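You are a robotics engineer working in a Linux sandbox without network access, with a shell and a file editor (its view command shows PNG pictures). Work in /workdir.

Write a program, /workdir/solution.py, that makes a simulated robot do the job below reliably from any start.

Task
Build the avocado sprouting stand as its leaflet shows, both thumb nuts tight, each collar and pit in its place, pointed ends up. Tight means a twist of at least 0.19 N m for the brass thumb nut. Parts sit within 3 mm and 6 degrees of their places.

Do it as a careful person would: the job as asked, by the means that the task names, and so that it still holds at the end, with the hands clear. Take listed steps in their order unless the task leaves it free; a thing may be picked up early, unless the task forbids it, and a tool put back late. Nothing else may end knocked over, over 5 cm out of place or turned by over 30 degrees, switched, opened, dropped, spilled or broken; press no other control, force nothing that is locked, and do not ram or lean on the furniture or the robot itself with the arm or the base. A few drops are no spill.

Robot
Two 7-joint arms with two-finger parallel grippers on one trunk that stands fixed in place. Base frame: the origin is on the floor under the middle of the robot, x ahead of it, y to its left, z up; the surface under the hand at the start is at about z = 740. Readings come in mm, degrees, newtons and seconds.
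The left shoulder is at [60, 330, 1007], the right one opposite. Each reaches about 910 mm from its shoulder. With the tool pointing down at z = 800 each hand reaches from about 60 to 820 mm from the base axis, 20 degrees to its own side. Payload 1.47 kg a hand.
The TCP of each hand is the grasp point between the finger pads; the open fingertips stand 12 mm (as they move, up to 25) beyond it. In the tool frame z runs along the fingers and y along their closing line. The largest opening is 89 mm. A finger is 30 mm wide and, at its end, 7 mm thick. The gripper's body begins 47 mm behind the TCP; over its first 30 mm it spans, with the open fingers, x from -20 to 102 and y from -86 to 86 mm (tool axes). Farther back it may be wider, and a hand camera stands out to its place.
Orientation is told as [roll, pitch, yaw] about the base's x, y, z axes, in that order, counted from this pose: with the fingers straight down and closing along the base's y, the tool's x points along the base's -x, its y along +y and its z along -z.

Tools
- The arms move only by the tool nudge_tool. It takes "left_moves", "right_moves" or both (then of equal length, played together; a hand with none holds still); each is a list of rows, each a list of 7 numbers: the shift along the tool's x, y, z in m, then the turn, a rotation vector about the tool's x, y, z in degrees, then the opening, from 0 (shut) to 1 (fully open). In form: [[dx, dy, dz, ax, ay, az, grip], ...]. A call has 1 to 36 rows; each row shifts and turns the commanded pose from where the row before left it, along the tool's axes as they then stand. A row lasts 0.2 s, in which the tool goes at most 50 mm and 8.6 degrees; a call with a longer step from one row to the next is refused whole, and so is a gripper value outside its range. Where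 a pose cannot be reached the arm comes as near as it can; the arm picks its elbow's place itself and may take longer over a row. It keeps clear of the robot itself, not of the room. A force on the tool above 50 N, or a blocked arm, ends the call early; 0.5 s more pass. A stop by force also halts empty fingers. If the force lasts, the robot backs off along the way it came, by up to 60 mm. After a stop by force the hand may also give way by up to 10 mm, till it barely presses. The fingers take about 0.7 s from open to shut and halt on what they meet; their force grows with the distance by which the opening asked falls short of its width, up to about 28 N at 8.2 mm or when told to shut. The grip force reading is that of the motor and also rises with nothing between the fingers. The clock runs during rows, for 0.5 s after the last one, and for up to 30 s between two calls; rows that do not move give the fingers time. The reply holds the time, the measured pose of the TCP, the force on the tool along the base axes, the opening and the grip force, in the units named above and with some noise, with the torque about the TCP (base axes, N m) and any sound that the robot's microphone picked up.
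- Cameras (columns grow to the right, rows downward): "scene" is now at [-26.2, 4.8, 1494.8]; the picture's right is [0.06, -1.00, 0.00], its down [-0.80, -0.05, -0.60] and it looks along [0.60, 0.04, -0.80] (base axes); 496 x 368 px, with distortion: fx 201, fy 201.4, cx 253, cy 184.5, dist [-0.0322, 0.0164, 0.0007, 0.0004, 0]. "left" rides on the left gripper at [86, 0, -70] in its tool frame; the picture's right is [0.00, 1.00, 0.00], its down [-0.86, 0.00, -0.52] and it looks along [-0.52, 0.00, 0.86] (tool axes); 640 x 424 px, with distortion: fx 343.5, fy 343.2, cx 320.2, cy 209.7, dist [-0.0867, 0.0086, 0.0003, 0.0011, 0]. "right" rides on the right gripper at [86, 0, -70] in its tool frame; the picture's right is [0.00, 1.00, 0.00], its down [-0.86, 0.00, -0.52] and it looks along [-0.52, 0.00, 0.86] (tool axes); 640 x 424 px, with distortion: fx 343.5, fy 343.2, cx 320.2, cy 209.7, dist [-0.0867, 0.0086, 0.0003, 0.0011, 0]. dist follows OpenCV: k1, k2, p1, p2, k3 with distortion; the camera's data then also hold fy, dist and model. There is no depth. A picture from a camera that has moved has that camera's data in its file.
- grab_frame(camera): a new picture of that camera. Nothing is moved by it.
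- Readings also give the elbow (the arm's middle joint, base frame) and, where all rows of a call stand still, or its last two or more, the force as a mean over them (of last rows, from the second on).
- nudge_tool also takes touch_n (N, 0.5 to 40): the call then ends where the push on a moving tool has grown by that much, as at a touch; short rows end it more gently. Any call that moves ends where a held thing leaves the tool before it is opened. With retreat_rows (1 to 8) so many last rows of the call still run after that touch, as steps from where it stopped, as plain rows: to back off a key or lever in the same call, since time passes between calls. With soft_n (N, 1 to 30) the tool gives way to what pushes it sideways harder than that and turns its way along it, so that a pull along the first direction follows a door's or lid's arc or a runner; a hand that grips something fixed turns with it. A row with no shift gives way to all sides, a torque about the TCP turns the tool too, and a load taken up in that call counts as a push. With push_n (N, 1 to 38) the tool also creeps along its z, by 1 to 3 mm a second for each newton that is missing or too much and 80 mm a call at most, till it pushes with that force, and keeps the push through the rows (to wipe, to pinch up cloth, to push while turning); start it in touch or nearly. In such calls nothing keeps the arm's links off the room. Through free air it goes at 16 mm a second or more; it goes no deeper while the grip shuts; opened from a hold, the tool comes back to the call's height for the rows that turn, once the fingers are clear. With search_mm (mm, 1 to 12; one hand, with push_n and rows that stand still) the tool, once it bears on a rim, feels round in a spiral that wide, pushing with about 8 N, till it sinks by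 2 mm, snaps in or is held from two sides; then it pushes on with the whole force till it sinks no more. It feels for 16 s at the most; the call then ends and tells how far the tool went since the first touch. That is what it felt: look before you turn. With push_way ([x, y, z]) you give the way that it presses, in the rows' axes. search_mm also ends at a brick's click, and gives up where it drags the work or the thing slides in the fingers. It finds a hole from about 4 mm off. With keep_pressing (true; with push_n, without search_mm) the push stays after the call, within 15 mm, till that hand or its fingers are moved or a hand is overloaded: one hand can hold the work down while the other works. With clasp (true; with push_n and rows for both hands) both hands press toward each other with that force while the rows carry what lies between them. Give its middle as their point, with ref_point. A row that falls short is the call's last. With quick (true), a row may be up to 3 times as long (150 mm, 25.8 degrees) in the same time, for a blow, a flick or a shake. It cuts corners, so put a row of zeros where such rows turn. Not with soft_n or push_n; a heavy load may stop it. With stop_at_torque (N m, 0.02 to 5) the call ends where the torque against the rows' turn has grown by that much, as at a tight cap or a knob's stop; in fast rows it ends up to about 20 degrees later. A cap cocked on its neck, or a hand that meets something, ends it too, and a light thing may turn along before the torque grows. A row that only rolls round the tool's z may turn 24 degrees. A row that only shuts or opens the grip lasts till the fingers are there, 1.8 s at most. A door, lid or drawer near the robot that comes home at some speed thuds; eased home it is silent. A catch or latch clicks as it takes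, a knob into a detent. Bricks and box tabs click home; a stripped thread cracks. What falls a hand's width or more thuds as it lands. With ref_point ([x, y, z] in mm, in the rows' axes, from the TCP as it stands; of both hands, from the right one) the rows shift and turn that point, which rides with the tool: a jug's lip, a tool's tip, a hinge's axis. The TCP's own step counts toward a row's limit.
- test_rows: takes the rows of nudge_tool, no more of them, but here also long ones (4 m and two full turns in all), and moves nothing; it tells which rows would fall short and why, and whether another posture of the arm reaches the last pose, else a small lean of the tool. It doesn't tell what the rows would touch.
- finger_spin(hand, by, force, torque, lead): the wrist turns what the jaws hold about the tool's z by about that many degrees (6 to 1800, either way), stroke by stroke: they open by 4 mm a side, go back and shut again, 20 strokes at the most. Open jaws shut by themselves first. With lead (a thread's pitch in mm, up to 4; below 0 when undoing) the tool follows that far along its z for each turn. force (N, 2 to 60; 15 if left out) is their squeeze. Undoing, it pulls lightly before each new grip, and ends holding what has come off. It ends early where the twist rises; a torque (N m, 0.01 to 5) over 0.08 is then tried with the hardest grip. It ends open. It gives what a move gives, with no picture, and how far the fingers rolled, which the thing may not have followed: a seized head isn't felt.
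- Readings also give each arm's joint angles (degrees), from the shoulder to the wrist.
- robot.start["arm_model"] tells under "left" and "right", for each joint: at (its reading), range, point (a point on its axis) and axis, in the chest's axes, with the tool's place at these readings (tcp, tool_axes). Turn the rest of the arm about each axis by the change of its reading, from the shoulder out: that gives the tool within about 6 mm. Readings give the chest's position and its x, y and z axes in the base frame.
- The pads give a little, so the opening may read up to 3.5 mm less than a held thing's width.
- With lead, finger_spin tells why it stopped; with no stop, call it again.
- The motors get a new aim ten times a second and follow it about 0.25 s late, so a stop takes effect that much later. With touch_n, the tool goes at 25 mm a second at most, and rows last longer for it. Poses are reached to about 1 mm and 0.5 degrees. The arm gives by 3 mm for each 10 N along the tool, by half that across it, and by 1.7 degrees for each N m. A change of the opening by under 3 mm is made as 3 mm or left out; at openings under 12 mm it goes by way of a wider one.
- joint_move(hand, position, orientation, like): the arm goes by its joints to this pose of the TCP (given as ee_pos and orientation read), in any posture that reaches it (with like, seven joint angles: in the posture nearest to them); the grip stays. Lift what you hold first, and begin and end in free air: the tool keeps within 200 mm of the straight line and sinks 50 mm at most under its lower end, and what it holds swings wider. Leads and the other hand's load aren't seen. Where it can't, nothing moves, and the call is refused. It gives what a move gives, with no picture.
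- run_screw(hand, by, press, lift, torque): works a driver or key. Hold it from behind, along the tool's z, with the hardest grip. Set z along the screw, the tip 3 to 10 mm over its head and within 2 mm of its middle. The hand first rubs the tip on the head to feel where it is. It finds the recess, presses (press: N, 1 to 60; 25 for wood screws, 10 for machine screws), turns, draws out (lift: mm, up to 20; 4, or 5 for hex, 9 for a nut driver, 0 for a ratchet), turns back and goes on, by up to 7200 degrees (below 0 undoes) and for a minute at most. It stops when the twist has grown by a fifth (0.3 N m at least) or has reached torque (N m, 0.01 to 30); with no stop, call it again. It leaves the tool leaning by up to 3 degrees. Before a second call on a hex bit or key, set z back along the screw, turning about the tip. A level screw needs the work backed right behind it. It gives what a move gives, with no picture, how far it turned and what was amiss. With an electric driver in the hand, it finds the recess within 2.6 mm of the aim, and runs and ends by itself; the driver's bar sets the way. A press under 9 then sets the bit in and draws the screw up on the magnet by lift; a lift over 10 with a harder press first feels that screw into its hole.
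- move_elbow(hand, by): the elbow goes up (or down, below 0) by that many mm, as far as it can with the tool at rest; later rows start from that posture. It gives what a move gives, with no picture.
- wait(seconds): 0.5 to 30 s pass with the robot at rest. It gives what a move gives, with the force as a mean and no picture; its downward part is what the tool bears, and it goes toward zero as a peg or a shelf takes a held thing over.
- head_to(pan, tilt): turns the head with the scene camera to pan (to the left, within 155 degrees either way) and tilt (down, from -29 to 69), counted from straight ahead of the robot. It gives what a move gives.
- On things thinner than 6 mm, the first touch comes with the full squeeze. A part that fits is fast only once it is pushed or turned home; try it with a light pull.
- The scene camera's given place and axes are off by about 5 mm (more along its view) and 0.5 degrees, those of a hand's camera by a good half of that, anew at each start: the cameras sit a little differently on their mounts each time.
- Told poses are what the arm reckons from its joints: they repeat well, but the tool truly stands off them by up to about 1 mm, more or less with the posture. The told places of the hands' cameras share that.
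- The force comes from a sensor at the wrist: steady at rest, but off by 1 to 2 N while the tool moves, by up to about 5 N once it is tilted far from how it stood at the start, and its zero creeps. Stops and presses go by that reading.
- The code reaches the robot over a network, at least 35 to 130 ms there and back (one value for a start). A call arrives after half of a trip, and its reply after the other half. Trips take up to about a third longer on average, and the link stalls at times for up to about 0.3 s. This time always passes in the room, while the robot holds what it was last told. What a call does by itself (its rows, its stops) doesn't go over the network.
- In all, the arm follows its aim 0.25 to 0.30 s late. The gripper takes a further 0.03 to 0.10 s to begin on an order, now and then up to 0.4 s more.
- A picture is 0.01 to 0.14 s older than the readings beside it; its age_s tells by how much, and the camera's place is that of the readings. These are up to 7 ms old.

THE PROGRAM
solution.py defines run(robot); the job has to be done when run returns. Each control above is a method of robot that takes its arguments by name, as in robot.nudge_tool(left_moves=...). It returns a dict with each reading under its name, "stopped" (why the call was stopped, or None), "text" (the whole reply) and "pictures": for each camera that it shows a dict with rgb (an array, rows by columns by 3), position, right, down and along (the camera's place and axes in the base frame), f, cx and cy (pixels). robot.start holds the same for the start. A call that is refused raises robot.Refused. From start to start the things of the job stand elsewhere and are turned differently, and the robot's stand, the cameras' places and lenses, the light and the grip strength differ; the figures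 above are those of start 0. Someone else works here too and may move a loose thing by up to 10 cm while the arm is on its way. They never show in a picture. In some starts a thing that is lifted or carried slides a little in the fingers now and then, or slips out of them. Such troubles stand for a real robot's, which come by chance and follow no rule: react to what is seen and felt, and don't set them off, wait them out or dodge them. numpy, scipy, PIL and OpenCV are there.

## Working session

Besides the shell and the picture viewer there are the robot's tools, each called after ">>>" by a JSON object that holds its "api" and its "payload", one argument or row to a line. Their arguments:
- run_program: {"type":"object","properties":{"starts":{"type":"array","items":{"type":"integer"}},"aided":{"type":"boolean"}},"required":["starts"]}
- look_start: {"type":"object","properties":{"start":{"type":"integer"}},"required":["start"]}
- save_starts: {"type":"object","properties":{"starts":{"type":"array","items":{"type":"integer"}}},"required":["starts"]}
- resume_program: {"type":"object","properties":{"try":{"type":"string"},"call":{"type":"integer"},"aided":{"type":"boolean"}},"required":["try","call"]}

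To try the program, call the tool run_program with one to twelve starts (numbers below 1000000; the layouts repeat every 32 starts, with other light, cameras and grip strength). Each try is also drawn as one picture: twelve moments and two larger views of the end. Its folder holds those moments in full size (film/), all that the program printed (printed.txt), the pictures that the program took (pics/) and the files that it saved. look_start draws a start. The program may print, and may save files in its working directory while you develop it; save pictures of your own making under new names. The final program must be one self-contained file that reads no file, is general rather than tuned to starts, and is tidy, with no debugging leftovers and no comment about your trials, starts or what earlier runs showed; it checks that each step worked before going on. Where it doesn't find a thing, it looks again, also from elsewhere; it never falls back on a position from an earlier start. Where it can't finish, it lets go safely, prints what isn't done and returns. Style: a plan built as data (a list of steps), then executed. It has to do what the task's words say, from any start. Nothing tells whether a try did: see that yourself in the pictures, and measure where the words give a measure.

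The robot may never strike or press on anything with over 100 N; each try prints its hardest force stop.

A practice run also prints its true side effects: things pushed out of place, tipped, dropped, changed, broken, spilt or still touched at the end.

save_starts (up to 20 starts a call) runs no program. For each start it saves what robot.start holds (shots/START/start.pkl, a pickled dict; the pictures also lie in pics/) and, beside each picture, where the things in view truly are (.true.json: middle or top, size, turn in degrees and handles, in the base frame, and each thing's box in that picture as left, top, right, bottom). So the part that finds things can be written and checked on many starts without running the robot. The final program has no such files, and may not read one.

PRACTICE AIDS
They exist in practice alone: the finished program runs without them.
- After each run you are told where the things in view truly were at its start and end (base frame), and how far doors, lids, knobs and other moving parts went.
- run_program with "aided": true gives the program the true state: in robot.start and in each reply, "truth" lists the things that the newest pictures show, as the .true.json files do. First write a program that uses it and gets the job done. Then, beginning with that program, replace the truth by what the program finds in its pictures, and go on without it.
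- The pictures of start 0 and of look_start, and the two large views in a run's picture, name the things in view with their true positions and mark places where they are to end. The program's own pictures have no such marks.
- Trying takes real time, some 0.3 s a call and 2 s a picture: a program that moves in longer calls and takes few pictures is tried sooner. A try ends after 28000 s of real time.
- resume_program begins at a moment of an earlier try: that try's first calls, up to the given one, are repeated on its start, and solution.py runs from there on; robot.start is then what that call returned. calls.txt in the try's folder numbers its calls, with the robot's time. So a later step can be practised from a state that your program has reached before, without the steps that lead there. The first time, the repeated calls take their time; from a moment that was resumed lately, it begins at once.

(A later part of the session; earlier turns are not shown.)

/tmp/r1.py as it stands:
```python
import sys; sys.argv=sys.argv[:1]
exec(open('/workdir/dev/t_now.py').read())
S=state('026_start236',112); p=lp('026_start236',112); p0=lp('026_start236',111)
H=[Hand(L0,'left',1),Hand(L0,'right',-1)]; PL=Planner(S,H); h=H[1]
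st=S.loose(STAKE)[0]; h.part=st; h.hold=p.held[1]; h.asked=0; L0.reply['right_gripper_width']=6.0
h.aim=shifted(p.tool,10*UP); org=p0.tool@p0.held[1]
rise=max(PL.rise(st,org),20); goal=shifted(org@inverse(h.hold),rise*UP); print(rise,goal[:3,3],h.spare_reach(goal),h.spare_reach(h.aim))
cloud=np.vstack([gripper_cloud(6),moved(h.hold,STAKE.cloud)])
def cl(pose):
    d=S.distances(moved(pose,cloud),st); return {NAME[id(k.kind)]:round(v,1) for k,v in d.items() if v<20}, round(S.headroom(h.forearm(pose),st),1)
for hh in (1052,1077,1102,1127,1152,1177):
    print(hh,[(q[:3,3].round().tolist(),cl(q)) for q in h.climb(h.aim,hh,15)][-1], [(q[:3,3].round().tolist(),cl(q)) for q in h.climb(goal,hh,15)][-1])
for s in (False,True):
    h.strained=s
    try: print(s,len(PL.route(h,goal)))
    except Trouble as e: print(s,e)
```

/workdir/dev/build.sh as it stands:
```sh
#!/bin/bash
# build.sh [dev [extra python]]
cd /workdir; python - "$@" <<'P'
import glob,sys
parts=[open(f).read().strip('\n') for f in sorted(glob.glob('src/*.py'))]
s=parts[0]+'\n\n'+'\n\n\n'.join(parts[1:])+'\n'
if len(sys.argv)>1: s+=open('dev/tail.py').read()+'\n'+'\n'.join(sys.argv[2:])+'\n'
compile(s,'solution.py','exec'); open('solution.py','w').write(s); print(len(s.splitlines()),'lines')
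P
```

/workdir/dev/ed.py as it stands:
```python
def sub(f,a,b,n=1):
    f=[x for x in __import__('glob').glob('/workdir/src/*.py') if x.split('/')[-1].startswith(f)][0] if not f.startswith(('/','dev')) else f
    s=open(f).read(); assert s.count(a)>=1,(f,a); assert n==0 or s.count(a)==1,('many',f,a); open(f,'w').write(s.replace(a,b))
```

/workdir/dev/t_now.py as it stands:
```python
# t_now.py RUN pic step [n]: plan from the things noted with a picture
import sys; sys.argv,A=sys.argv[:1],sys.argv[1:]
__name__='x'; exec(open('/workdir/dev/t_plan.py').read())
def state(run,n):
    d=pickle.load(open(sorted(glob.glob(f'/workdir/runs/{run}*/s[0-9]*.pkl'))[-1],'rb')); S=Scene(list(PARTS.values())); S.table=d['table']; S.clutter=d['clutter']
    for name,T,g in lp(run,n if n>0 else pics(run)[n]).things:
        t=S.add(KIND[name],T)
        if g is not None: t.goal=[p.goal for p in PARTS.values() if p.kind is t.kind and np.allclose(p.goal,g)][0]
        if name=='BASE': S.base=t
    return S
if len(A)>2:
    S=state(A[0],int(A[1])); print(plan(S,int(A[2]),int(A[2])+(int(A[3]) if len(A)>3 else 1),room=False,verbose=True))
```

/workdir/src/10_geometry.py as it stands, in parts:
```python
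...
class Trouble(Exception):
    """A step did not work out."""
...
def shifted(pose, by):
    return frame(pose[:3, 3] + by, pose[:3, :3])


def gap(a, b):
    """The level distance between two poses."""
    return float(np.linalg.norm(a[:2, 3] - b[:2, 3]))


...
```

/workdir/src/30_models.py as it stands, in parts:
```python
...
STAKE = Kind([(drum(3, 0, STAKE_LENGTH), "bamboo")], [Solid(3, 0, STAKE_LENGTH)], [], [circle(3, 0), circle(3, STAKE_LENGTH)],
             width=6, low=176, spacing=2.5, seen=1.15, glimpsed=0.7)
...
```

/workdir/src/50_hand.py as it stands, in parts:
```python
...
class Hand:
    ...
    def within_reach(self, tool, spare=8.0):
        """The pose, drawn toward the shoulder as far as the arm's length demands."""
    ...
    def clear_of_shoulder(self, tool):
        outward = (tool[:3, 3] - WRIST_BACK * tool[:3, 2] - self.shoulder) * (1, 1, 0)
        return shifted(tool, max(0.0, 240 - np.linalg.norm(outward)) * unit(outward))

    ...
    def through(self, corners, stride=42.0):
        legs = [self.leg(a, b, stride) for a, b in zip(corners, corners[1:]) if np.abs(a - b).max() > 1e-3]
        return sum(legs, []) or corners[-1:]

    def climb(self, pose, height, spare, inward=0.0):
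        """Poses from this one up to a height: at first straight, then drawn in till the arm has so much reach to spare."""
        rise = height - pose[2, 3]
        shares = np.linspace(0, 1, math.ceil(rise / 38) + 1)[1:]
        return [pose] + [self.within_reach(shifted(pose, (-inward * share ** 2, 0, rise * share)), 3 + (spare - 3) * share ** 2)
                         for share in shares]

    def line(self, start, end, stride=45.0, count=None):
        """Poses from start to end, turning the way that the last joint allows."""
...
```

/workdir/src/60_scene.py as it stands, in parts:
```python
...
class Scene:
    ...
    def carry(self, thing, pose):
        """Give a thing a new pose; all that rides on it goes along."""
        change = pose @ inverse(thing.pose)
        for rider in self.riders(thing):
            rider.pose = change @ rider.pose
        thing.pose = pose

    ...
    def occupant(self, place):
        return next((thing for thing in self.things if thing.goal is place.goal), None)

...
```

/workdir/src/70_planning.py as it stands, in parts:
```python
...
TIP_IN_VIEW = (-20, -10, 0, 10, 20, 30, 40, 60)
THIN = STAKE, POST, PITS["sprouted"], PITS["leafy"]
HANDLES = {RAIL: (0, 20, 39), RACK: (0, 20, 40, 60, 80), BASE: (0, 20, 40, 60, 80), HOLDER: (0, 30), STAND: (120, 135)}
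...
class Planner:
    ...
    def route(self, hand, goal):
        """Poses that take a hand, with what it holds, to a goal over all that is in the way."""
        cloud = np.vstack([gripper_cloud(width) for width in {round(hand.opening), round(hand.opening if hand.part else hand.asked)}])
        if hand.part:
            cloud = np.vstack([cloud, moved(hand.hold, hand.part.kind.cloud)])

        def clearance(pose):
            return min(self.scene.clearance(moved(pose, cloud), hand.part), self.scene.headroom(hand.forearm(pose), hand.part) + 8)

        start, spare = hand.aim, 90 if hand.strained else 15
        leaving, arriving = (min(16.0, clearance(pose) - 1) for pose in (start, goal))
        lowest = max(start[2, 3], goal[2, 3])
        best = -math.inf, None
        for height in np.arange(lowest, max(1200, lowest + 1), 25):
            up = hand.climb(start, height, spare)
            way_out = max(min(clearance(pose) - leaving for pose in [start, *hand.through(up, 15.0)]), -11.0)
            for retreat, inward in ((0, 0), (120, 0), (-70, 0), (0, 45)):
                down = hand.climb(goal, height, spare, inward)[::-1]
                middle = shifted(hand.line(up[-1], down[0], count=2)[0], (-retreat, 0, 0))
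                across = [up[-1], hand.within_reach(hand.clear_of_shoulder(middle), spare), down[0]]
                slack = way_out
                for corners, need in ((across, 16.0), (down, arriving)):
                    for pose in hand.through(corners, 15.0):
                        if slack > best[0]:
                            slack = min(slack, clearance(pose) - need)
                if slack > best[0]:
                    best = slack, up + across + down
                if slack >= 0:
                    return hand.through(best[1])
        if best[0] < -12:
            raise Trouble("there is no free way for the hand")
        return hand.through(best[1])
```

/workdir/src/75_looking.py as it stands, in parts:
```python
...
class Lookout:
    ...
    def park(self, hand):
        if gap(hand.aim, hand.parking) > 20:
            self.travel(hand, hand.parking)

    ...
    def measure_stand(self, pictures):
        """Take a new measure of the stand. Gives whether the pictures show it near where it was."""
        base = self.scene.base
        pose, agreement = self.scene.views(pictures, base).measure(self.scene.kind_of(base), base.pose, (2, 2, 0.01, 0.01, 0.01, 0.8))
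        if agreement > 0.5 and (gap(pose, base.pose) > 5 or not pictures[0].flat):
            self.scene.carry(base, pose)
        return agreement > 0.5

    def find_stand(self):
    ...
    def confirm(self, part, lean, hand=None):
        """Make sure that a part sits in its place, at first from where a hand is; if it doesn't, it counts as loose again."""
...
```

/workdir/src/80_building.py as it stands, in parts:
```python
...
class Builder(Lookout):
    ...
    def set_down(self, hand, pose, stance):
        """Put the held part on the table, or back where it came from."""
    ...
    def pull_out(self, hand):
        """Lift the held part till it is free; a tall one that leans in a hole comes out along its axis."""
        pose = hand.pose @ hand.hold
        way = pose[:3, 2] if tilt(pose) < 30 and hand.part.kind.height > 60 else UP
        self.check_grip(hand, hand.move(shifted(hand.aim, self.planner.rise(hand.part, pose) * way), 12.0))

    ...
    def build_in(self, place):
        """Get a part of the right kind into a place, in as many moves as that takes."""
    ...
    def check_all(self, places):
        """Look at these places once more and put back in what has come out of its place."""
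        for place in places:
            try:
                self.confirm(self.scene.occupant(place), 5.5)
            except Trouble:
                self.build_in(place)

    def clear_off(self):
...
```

```bash
cd /workdir && for r in 026_start226 026_start232 025_start196; do echo "== $r"; awk '/^STEP 14/{f=1} f' runs/$r/log.txt | grep -E "MOVE|study STAKE|TROUBLE|EXAMINED" | awk '/EXAMINED/{e=1} !e&&n++<4||/EXAMINED|MOVE/' | cut -c1-170; done; echo; grep -n -B3 -A1 "TROUBLE the part has shifted" runs/026_start226/log.txt | cut -c1-190
```

```text
== 026_start226
  MOVE STAKE [ 712.9 -384.5  752. ] right final=True to [668.6 -48.3 746. ] cost 8 [180.  10.  -0.] c2 [-120.   10.   -0.] c6
    study STAKE p[121] ag0.61 at[ 710.7 -388.8  752. ] d[-2.2 -4.3 -0. ] r[ 0.  0. -0.]
TROUBLE the part is not where it was seen
    study STAKE p[130, 131, 132] ag0.52 at[668.1 -41.3 761.4] d[1.8 2.3 0.4] r[-2.1  0.7  0.1]
EXAMINED STAKE True [ 712.2 -386.1  751.2] [ 0. -0.  1.] 
  MOVE STAKE [ 712.2 -386.1  751.2] right final=True to [668.6 -48.3 746. ] cost 8 [165.   9.  -1.] c2 [-120.   10.   -0.] c6
== 026_start232
  MOVE STAKE [ 724.6 -398.9  751. ] right final=True to [685.  -57.6 746.1] cost 8 [180.   8.  -0.] c2 [-123.   10.   -0.] c6
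    study STAKE p[185] ag0.57 at[ 723.8 -395.5  751. ] d[-0.8  3.5  0. ] r[-0.  0.  0.]
TROUBLE the part is not where it was seen
    study STAKE p[194, 195, 196] ag0.47 at[685.  -46.6 762. ] d[ 0.9 -0.   0. ] r[0.  0.5 0.1]
EXAMINED STAKE True [ 725.2 -398.3  751.1] [0. 0. 1.] 
  MOVE STAKE [ 725.2 -398.3  751.1] right final=True to [685.  -57.6 746.1] cost 8 [-180.    8.    2.] c2 [-123.   10.   -0.] c6
== 025_start196
  MOVE STAKE [ 725.4 -349.2  752. ] right final=True to [658.1 -21.3 746. ] cost 9 [-180.   10.   -0.] c2 [-117.   10.   -0.] c8
    study STAKE p[132] ag0.51 at[ 725.6 -353.   752. ] d[ 0.2 -3.7 -0. ] r[-0.  0. -0.]
TROUBLE the part is not where it was seen
    study STAKE p[141, 142, 143] ag0.58 at[656.3 -15.  761.3] d[0.2 2.5 0.4] r[-2.4  0.4  0.1]
EXAMINED STAKE True [ 725.9 -351.8  751.1] [-0. -0.  1.] 
  MOVE STAKE [ 725.9 -351.8  751.1] right final=True to [658.1 -21.3 746. ] cost 9 [165.  10.  -2.] c2 [-117.   10.   -0.] c8

463-  #324 t880 r nudge_ n1  p[ 497.7 -267.7  809.5] a[-125.7  -33.4   -0.1] F[ 0.5 -0.4 -0.5] w57.7  
464-  #325 t882 r nudge_ n1 {'touch_n': 6} p[ 497.9 -268.   769.3] a[-125.7  -33.4   -0.1] F[ 0.6 -0.2 -0.7] w57.7  
465-    study leafy p[103] ag1.76 at[ 477.7 -295.5  760. ] d[ 2.2  3.4 -0.3] r[ 0.  -0.   0.2]
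466:TROUBLE the part has shifted
467-  #327 t884 r nudge_ n3  p[ 497.5 -267.7  824. ] a[-125.7  -33.3   -0.1] F[ 0.4 -0.4 -0.6] w57.7  
--
471-  #330 t887 r nudge_ n1  p[ 498.5 -267.8  810.2] a[-125.7  -33.4   -0.1] F[ 0.6 -0.2 -0.7] w57.7  
472-  #331 t889 r nudge_ n1 {'touch_n': 6} p[ 497.9 -267.9  769.5] a[-125.7  -33.4   -0.1] F[ 0.6 -0.3 -0.6] w57.7  
473-    study leafy p[105] ag1.79 at[ 477.9 -295.6  760. ] d[ 2.5  3.3 -0.3] r[-0.   0.   0.4]
474:TROUBLE the part has shifted
475-  #333 t890 r nudge_ n3  p[ 497.3 -268.4  824.2] a[-125.7  -33.6    0.3] F[ 0.5 -0.3 -0.7] w57.7  
```

```bash
cd /workdir && cat > /tmp/e2.py <<'EOF'
exec(open('dev/ed.py').read())
sub('70',"""        for height in np.arange(lowest, max(1200, lowest + 1), 25):
            up = hand.climb(start, height, spare)
            way_out = max(min(clearance(pose) - leaving for pose in [start, *hand.through(up, 15.0)]), -11.0)
            for retreat, inward in ((0, 0), (120, 0), (-70, 0), (0, 45)):
                down = hand.climb(goal, height, spare, inward)[::-1]
                middle = shifted(hand.line(up[-1], down[0], count=2)[0], (-retreat, 0, 0))
                across = [up[-1], hand.within_reach(hand.clear_of_shoulder(middle), spare), down[0]]
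                slack = way_out
                for corners, need in ((across, 16.0), (down, arriving)):
                    for pose in hand.through(corners, 15.0):
                        if slack > best[0]:
                            slack = min(slack, clearance(pose) - need)
                if slack > best[0]:
                    best = slack, up + across + down
                if slack >= 0:
                    return hand.through(best[1])
""","""        for height, (first, midway, last) in itertools.product(np.arange(lowest, max(1200, lowest + 1), 25), DETOURS):
            up, down = hand.climb(start, height, spare, first), hand.climb(goal, height, spare, last)[::-1]
            middle = shifted(hand.line(up[-1], down[0], count=2)[0], (-midway, 0, 0))
            across = [up[-1], hand.within_reach(hand.clear_of_shoulder(middle), spare), down[0]]
            slack = 0.0
            for corners, need, worst in ((up, leaving, -11.0), (across, 16.0, -math.inf), (down, arriving, -math.inf)):
                for pose in hand.through(corners, 15.0):
                    if slack > best[0]:
                        slack = min(slack, max(clearance(pose) - need, worst))
            if slack > best[0]:
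                best = slack, up + across + down
            if slack == 0:
                break
""")
sub('70',"""THIN = STAKE""","""DETOURS = ((0, 0, 0), (0, 120, 0), (0, -70, 0), (0, 0, 45), (45, 0, 0))
THIN = STAKE""")
sub('70','''        """Poses that take a hand, with what it holds, to a goal over all that is in the way."""''',
'''        """Poses that take a hand, with what it holds, to a goal over all that is in the way.

        A detour tells how far the way is drawn toward the robot at first, midway and at last.
        """''')
sub('80',"""            if hand.part:
                with contextlib.suppress(Trouble):
                    self.pull_out(hand)
                    self.set_down(hand, *hand.origin)
""","""            for by_way_of_parking in (False, True):
                with contextlib.suppress(Trouble):
                    if hand.part:
                        self.pull_out(hand)
                        if by_way_of_parking:
                            self.park(hand)
                        self.set_down(hand, *hand.origin)
""")
sub('75',"""        if agreement > 0.5 and (gap(pose, base.pose) > 5 or not pictures[0].flat):
            self.scene.carry(base, pose)
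        return agreement > 0.5
""","""        if agreement > 0.5 and (gap(pose, base.pose) > 5 or not pictures[0].flat):
            self.scene.carry(base, pose)
        return agreement > 0.5 or agreement > 0.3 and gap(pose, base.pose) < 1.5
""")
sub('80','''        """Look at these places once more and put back in what has come out of its place."""
        for place in places:
            try:
                self.confirm(self.scene.occupant(place), 5.5)
            except Trouble:
                self.build_in(place)
''','''        """Look at these places once more. If a part has to be put in again, the others are checked anew after it."""
        pending = list(places)
        for _ in range(6 * len(places)):
            place = pending.pop(0)
            try:
                self.confirm(self.scene.occupant(place), place.lean + 0.7)
            except Trouble:
                self.build_in(place)
                pending = [other for other in places if other is not place]
            if not pending:
                return
        raise Trouble("the parts keep shifting each other")
''')
EOF
python /tmp/e2.py && dev/build.sh dev && python /tmp/r1.py | tail -2; cat src/40_finding.py
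```

```text
2520 lines
False there is no free way for the hand
True 16
# ---------------------------------------------------------------- finding things

BOARD_YAWS = np.arange(0, 180, 4)
CLEARLY = 1.65


def second(pair):
    return pair[1]


def best_of(fits, least):
    """A list with the best pose, if its merit is enough."""
    return [pose for pose, merit in sorted(fits, key=second)[-1:] if merit > least]


class Views:
    """A set of pictures, laid out over a stretch of the table to find things in."""

    CELL = 3.0

    def __init__(self, pictures, xs=(250, 1010), ys=(-600, 660), screens=()):
        self.pictures, self.screens = pictures, screens
        self.masks = [picture.clear.copy() for picture in pictures]
        self.spots = np.stack(np.meshgrid(np.arange(*xs, self.CELL), np.arange(*ys, self.CELL), indexing="ij"), -1)
        self.allowed = np.ones(self.spots.shape[:2], bool)

    def table_top(self):
        """The corners of the table's top, which is the widest grey stretch in view."""
        total, weight = self.level("table", TABLE)
        labels, _ = ndimage.label(ndimage.binary_opening(total > 0.6 * weight + 0.1, iterations=4))
        widest = labels == np.bincount(labels[labels > 0], minlength=2).argmax()
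        if widest.sum() < 1000:
            raise Trouble("the table's top is not in view")
        return cv2.convexHull(self.spots[widest].astype(np.float32))[:, 0]

    def clutter(self):
        """The spots on the table where something stands that has not been hidden as known."""
        total, weight = self.level("table", TABLE)
        return self.spots[ndimage.binary_opening(self.allowed & (weight > 0.9) & (total < 0.3 * weight), iterations=5)]

    def keep_within(self, corners, margin):
        along = unit(np.roll(corners, -1, 0) - corners)
        apart = self.spots[:, :, None] - corners
        self.allowed &= (along[:, 0] * apart[..., 1] - along[:, 1] * apart[..., 0]).min(2) > margin

    def keep_off(self, pose, xs, ys):
        x, y, _ = moved(inverse(pose), np.dstack([self.spots, np.full(self.spots.shape[:2], TABLE)])).transpose(2, 0, 1)
        self.allowed &= (x < xs[0]) | (x > xs[1]) | (y < ys[0]) | (y > ys[1])

    def hide(self, pieces):
        """Leave out what these pieces cover."""
        for picture, mask in zip(self.pictures, self.masks):
            mask[picture.cover(pieces, 2)] = 0

    def level(self, layer, z):
        """A layer's mean over the pictures as if all lay at height z, and where it is seen at all."""
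        points = np.dstack([self.spots, np.full(self.spots.shape[:2], z)])
        total, count = np.zeros((2,) + points.shape[:2], np.float32)
        for picture, mask in zip(self.pictures, self.masks):
            pixels = picture.pixels(points)
            seen = picture.sample(mask, pixels)
            total += seen * picture.sample(picture.layer(layer), pixels)
            count += seen
        weight = np.minimum(count, 2)
        return total / np.maximum(count, 1e-3) * weight, weight

    def fill(self, level, halves, yaw, band):
        """At each spot the layer's mean within a disc or rectangle there, or else in a band around it."""
        halves = np.atleast_1d(halves)
        steps = np.arange(-int(np.linalg.norm(halves + 10) / self.CELL), int(np.linalg.norm(halves + 10) / self.CELL) + 1)
        q = np.abs(np.dstack(np.meshgrid(steps, steps, indexing="ij")) * self.CELL @ rotation((0, 0, yaw))[:2, :2])
        beyond = np.linalg.norm(q, axis=2) - halves[0] if len(halves) == 1 else (q - halves).max(2)
        kernel = ((beyond > 3) & (beyond < 10) if band else beyond < -2).astype(np.float32)
        total, weight = (cv2.filter2D(part, -1, kernel / kernel.sum(), borderType=cv2.BORDER_CONSTANT) for part in level)
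        return (total + 0.1 * band) / (weight + 0.2)

    def guesses(self, layer, slices, foot, count, yaws=(0,)):
        """The likeliest places of a thing with these level cuts that rests at this height, each as (score, pose)."""
        levels = [self.level(layer, foot + z) for z, _ in slices]
        scores = np.array([np.min([self.fill(level, halves, yaw, False) for level, (_, halves) in zip(levels, slices)], 0)
                           - self.fill(levels[-1], slices[-1][1], yaw, True) for yaw in yaws])
        best, turn = scores.max(0) * self.allowed, scores.argmax(0)
        found = []
        while len(found) < count and best.max() > 0.15:
            at = np.unravel_index(best.argmax(), best.shape)
            found.append((float(best[at]), flat(*self.spots[at], foot, yaws[turn[at]])))
            best[np.linalg.norm(self.spots - self.spots[at], axis=2) < max(1.6 * np.min(slices[0][1]), 0.5 * np.max(slices[0][1]))] = 0
        return found

    def mean(self, layer, points):
        """A layer's mean at each point over the pictures that show it."""
        pixels = [picture.pixels(points) for picture in self.pictures]
        seen = np.array([p.sample(mask, at) for p, mask, at in zip(self.pictures, self.masks, pixels)])
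        values = np.array([p.sample(p.layer(layer), at) for p, at in zip(self.pictures, pixels)])
        return (seen * values).sum(0) / (seen.sum(0) + 0.2)

    def unscreened(self, edge_sets, picture, pose):
        """A thing's edges, but for those that other things screen from the camera."""
        points = moved(pose, np.vstack([edges.points for edges in edge_sets]))
        sight = (points + np.arange(8, 260, 5.0)[:, None, None] * unit(picture.eye - points)).reshape(-1, 3)
        x, y, z = np.ascontiguousarray(sight.T)
        free = np.ones(len(sight), bool)
        for thing in self.screens:
            for solid, (low, high) in zip(thing.kind.solids, thing.bounds()):
                near = (x > low[0] - 2) & (x < high[0] + 2) & (y > low[1] - 2) & (y < high[1] + 2) & (z < high[2] + 2)
                if near.any():
                    free[near] &= solid.distances(sight[near], thing.pose) > 2
        free = free.reshape(-1, max(len(points), 1)).all(0)[:len(points)]
        ends = np.cumsum([len(edges.points) for edges in edge_sets])
        return [edges.where(keep) for edges, keep in zip(edge_sets, np.split(free, ends))]

    def fitting(self, kind, edges_of, pose, spread):
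        """A fit of a thing near a pose, in the nearest pictures that show it; spread is in the robot's axes."""
        middle = moved(pose, (0, 0, kind.middle))

        def place(x):
            trial = frame(middle) @ offset(x) @ frame(-middle) @ pose
            return trial if kind.sides else frame(trial[:3, 3], swing(pose[:3, 2], trial[:3, 2]) @ pose[:3, :3])

        showing = [i for i, p in enumerate(self.pictures) if p.sample(p.clear, p.pixels(moved(pose, kind.cloud))).mean() > 0.1]
        showing = sorted(showing or [0], key=lambda i: np.linalg.norm(self.pictures[i].eye - middle))[:5]
        return Fit([self.pictures[i] for i in showing], lambda picture, at: self.unscreened(edges_of(picture, at), picture, at),
                   place, spread, [self.masks[i] for i in showing])

    def fit(self, kind, pose, spread=(10, 10, 0.3, 0.01, 0.01, 10), reaches=(8, 4, 2)):
        """Fit a thing's outline near a pose. Gives the pose and the share of edges that agree."""
        fit = self.fitting(kind, kind.outline, pose, spread).follow(reaches)
        return fit.pose, fit.agreement

    def measure(self, kind, pose, spread):
        """Like fit, but finely, by all of the thing's edges."""
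        fit = self.fitting(kind, kind.all_edges, pose, spread).pin_down()
        return fit.pose, fit.agreement

    def study(self, kind, pose, spread):
        """First fit, then measure. Gives the pose and its merit, which is high if the thing is there."""
        rough, by_colour = self.fit(kind, pose, spread, (12, 6, 3, 2))
        pose, by_edges = self.measure(kind, rough if by_colour > 0.3 else pose, np.minimum(spread, 1.5))
        return pose, by_edges + (by_colour if by_colour > 0.12 else 0.0)

    def as_supposed(self, kind, pose):
        """Study a thing with its height and lean as supposed, unless it clearly looks otherwise."""
        tight, free = (self.study(kind, kind.settled(pose), spread) for spread in ((3, 3, 0.02, 0.02, 0.02, 4), (5, 5, 6, 8, 8, 8)))
        return free if free[1] > tight[1] + 0.1 and np.vstack(kind.shape(free[0]))[:, 2].min() > TABLE - 3 else tight

    def find(self, kind, foot=TABLE, count=1, yaws=(0,), least=0.24, **fitting):
        """The poses of up to so many upright things of a kind, as far as their outlines bear them out."""
        fits = []
        for score, guess in self.guesses(kind.layer, kind.slices, foot, count + 3, yaws):
            turns = (0, 30, 60) if kind.sides == 4 else (0,)
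            pose, agreement = max((self.fit(kind, guess @ flat(0, 0, 0, yaw), **fitting) for yaw in turns), key=second)
            fits.append((pose, score * math.sqrt(agreement)))
        found = []
        for pose, merit in sorted(fits, key=second, reverse=True):
            if merit > least and all(gap(pose, other) > kind.width - 4 for other in found):
                found.append(pose)
        return found[:count]

    def facing(self, kind, pose):
        """A board's pose, turned end for end if its stake hole lies on the other side."""

        def contrast(trial):
            hole, around = (self.mean("dark", moved(trial, ring(radius, kind.height, STAKE_SPOT, 12))) for radius in (2, 6.5))
            return np.abs(hole - np.median(around)).mean()

        return max((pose, pose @ flat(0, 0, 0, 180)), key=contrast)

    def find_leaflet(self):
        return self.find(LEAFLET, yaws=np.arange(-110, -69, 2), spread=(30, 30, 0.3, 0.01, 0.01, 10), reaches=(24, 12, 6, 3), least=0.1)

    def leaflets_beside(self, pose):
        """The leaflets of other kits that stand in a row with this one, as far as their near edges show."""
        found, along = [], np.arange(260.0, 800.0, 5)
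        for side in (-1, 1):
            points = np.stack(np.meshgrid(side * along, [0.0], np.arange(20.0, 100.0, 10), indexing="ij"), -1)[:, 0]
            paper = ndimage.minimum_filter1d(self.mean("paper", moved(pose @ LEAFLET_FACE, points)).mean(1), 9)
            if paper.max() > 0.4:
                found.append(pose @ frame((side * (along[np.argmax(paper > 0.4)] - 30 + 210), 0, 0)))
        return found

    def find_base(self):
        return [self.facing(BASE, pose) for pose in self.find(BASE, yaws=BOARD_YAWS, spread=(10, 10, 1, 0.01, 0.01, 10))]

    def find_rail(self):
        """The rail may lie aslant on other things."""
        fits = [self.fit(RAIL, guess @ frame(turn=rotation((roll, 0, 0))), (10, 10, 10, 10, 10, 10), (12, 6, 3, 2))
                for _, guess in self.guesses(RAIL.layer, RAIL.slices, TABLE + 10, 2, BOARD_YAWS) for roll in (0, -20, 20)]
        return [self.facing(RAIL, pose) for pose in best_of(fits, 0.4)]

    def find_rack(self):
        """The rack is told by the pits and the stake that stand in it."""
        pits = self.find(PITS["bare"], TABLE + RACK_SEATS["bare"][2], 3)
        guesses = [flat(*pit[:2, 3], TABLE, heading(other[:3, 3] - pit[:3, 3])) @ frame((-RACK_SEATS["bare"][0], 0, 0))
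                   for pit in pits for other in pits if 50 < gap(pit, other) < 70]
        fits = [self.fit(RACK, guess) for guess in guesses]
        for _, guess in () if best_of(fits, 0.3) else self.guesses(RACK.layer, RACK.slices, TABLE, 3, BOARD_YAWS):
            pose, agreement = self.fit(RACK, guess, reaches=(16, 8, 4, 2))
            ways = pose, pose @ flat(0, 0, 0, 180)
            fits.append((max(ways, key=lambda way: self.fit(STAKE, way @ frame(RACK_SEATS["stake"]))[1]), agreement))
        return best_of(fits, 0.3)

    def lying_poses(self, kind, foot=TABLE):
        """Where a part may be lying on its side, each as (pose, merit); a pit's shoot and root tell which way it points."""
        pit = kind.layer == "pit"
        halves = 16 if pit else (np.ptp(kind.pieces[0][0][:, 2]) / 2, max(kind.width / 2, 4.5))
        fits = []
        for score, guess in self.guesses(kind.layer, [(kind.width / 2, halves)], foot, 3, (0,) if pit else BOARD_YAWS):
            yaws = range(0, 360, 45) if pit else (0, 180)
            if len(kind.solids) > 3:
                belly = moved(guess, (0, 0, PIT_BELLY))
                root, stem = (np.linspace(*np.sort(solid.corners[[0, -1], 2]), 12)[2:, None] - PIT_BELLY for solid in kind.solids[3:5])
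                yaws = [max(range(0, 360, 3), key=lambda yaw: 2 * self.mean("stem", belly + stem * compass(yaw)).sum()
                            + self.mean("root", belly + root * compass(yaw)).sum())]
            pose, agreement = max((self.fit(kind, guess @ flat(0, 0, 0, yaw) @ kind.rest(1), (10, 10, 3, 8, 8, 8)) for yaw in yaws), key=second)
            fits.append((pose, score * agreement))
        return fits

    def which_way(self, kind, pose):
        """How much better a part's ends look at this pose than they would if it were reversed."""
        ends = moved(pose, [ring(2, z, count=6) for z in (0, kind.height)])
        if kind is NUT:
            up = [(picture.eye - ends[0, 0]) @ pose[:3, 2] > 0 for picture in self.pictures]
            holes = [np.mean(p.sample(p.layer("black"), p.pixels(ends[int(top)]))) for p, top in zip(self.pictures, up)]
            return float(np.mean([(0.3 - hole) * (1 if top else -1) for hole, top in zip(holes, up)]))
        return self.open_end(pose) if kind is VASE else 0.0

    def open_end(self, pose):
        """How much a vase's mouth looks paler and its foot as dark as its middle, where one sees through one wall and two."""
        votes, disc = [], np.vstack([ring(radius, 0, count=12) for radius in (4, 9, 14)])
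        for picture, mask in zip(self.pictures, self.masks):
            for z, sign in ((0, 1), (VASE_HEIGHT, -1)):
                pixels = picture.pixels(moved(pose, [disc + z * UP, disc + VASE_HEIGHT / 2 * UP]))
                end, middle = np.median(picture.sample(picture.layer("tint"), pixels), axis=1)
                slant = abs(unit(picture.eye - moved(pose, z * UP)) @ pose[:3, 2])
                if 0.38 < slant < 0.88 and picture.sample(mask, pixels).min() > 0.5 and min(end, middle) > 0.055:
                    votes.append(sign * np.clip(end / middle - 0.85, -0.15, 0.15))
        return float(sum(votes))

    def resting_poses(self, kind, foot):
        """How a part may have come to rest on a level."""
        if kind is RAIL:
            return self.find_rail() if foot == TABLE else []
        return best_of(self.lying_poses(kind, foot), 0.1) + (self.find(kind, foot, least=0.15) if kind.stands or kind is POST else [])

    def leaning_stake(self, base):
        """The stake as it may lean in the rail's hole with its tip on the base, as (pose, merit)."""
        depth = RAIL_TOP - RAIL_THICKNESS / 2 - BASE_HEIGHT
        hole = base @ frame((*STAKE_SPOT, BASE_HEIGHT + depth))
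        poses = [hole @ flat(0, 0, 0, yaw) @ frame(turn=rotation((0, 10, 0))) @ frame((0, 0, -depth - 1)) for yaw in range(0, 360, 30)]
        return max((self.study(STAKE, pose, (1, 1, 0.3, 8, 8, 8)) for pose in poses), key=second)

    def tumbled(self, kind, pose):
        """The pose that fits a pit best if it is turned every way about its belly."""
        belly = frame(moved(pose, (0, 0, PIT_BELLY)))
        ways = [flat(0, 0, 0, yaw) @ frame(turn=rotation((0, lean, 0))) for lean in (30, 70, 110, 150) for yaw in range(0, 360, 60)]
        return max((self.fit(kind, belly @ way @ frame((0, 0, -PIT_BELLY)), (3, 3, 3, 12, 12, 12)) for way in ways), key=second)[0]

    def likeliest(self, kind, poses):
        """The pose near one of these, or near its reverse, that the pictures bear out best, with its merit."""
        fits = [(np.eye(4), 0.0)]
        for pose in poses:
            ways = [pose] if kind is RAIL or tilt(pose) < 45 < kind.height else [pose, kind.reversed(pose)]
            if len(ways) == 2 and tilt(pose) < 45:
                ways[1] = shifted(ways[1], (kind.height - 2 * kind.middle) * UP)
            ways = [self.study(kind, way, (3, 3, 0.3, 0.3, 0.3, 4)) for way in ways]
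            fits.append(self.as_supposed(kind, max(ways, key=lambda way: way[1] + self.which_way(kind, way[0]))[0]))
        pose, merit = max(fits, key=second)
        if kind.layer == "pit" and 0.6 < merit < CLEARLY:
            fits.append(self.as_supposed(kind, self.tumbled(kind, pose)))
        if kind.height < 30 and merit > 0.6 and kind is not RAIL and abs(wrap(tilt(pose), 90)) > 2:
            ways = [self.study(kind, way, (2, 2, 2, 3, 3, 3)) for way in (pose, kind.reversed(pose))]
            return max(ways, key=lambda way: way[1] + self.which_way(kind, way[0]))
        return max(fits, key=second)
```

```bash
cd /workdir && python - <<'EOF'
exec(open('dev/ed.py').read())
sub('70',"max(1200, lowest + 1)","max(1240, lowest + 1)")
EOF
dev/build.sh dev && python /tmp/r1.py | tail -2; cat src/10_geometry.py | sed -n 1,124p | grep -E "^def |^[A-Z_]+ =|^class" ; cat dev/resume.py | cut -c1-260
```

```text
2520 lines
False 23
True 16
TOOL_DOWN = np.diag([-1.0, 1.0, -1.0])
UP = np.array([0.0, 0.0, 1.0])
class Trouble(Exception):
MISHAPS = (Trouble, ValueError, ArithmeticError, cv2.error)
def unit(v):
def wrap(angle, period=360.0):
def heading(v):
def compass(yaw):
def angle_between(a, b):
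def rotation(vector):
def rotation_vector(matrix):
def swing(a, b):
def frame(position=(0, 0, 0), turn=None):
def flat(x, y, z, yaw=0.0):
def offset(six):
def as_six(pose):
def inverse(pose):
def moved(pose, points):
def shifted(pose, by):
def gap(a, b):
def tilt(pose):
def posture_of(pose):
def tool_turn(yaw, pitch=0.0, roll=0.0):
def tool_angles(turn):
def ring(radius, z, centre=(0.0, 0.0), count=32):
def rectangle(half_x, half_y, z, centre=(0.0, 0.0)):
def lattice(xs, ys, zs, spacing=1e9):
# resume.py RUN step|r|pN [laststep] [extra py|@file] -> builds solution.py, prints try/call   (pN: things as of picture N)
import sys,glob,pickle,base64,subprocess,os
run=glob.glob(f'/workdir/runs/{sys.argv[1]}*')[0]; a=sys.argv[2]; j=int(sys.argv[3]) if len(sys.argv)>3 else 99
rows=[l.split() for l in open(run+'/calls.txt') if l[0].isdigit()]
if a[0]=='p':
    p=pickle.load(open(f'{run}/p{int(a[1:]):03d}.pkl','rb')); off=len(rows)-p.get('total',len(rows))
    grabs=[k for k,r in enumerate(rows) if r[3]=='grab_frame']; npics=len(glob.glob(run+'/p[0-9]*.pkl')); k=grabs[len(grabs)-1-npics+int(a[1:])-1]
    while rows[k][3] in('grab_frame','test_rows'): k-=1
    n=[int(rows[k][0])]; t=float(rows[k][1])
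    S=[(pickle.load(open(f,'rb')),f) for f in glob.glob(run+'/[sr][0-9]*.pkl')]; d,f=max((x for x in S if x[0]['t']<=t+.1),key=lambda x:x[0]['t']); i=int(f[-6:-4]) if f[-7]=='s' else -1
    homes={nm:v.get('home') for nm,v in d['things'] if nm in('BASE','RACK','HOLDER')}
    d['things']=[(nm,dict(pose=T,goal=g,doubtful=bool(g is None and abs(T[2,2])<.9 and nm!='leafy'),**({'home':homes[nm]} if homes.get(nm) is not None else {}))) for nm,T,g in p['things']]
    for h in d['hands']: h.pop('aim'); h.pop('asked')
    raw=pickle.dumps(d)
else:
    i=-1 if a=='r' else int(a)
    f=f'{run}/s{i:02d}.pkl' if i>=0 else [x for x in (f'{run}/r00.pkl',f'{run}/s00.pkl') if os.path.exists(x)][0]
    raw=open(f,'rb').read(); t=pickle.loads(raw)['t']
    n=[int(r[0]) for r in rows if abs(float(r[1])-t)<0.051 and r[3] not in('grab_frame','test_rows')]
x=f"Builder.survey=lambda b:_load(b,{base64.b64encode(raw)!r})\nPLAN[1:]=PLAN[{i+2}:{j+3}]\n"+"\n".join(open(a[1:]).read() if a[0]=='@' else a for a in sys.argv[4:])
subprocess.run(['/workdir/dev/build.sh','dev',x]); print('try',os.path.basename(run),'call',n,'step',i)
```

```bash
cd /workdir
dev/build.sh dev
```

```text
2520 lines
```

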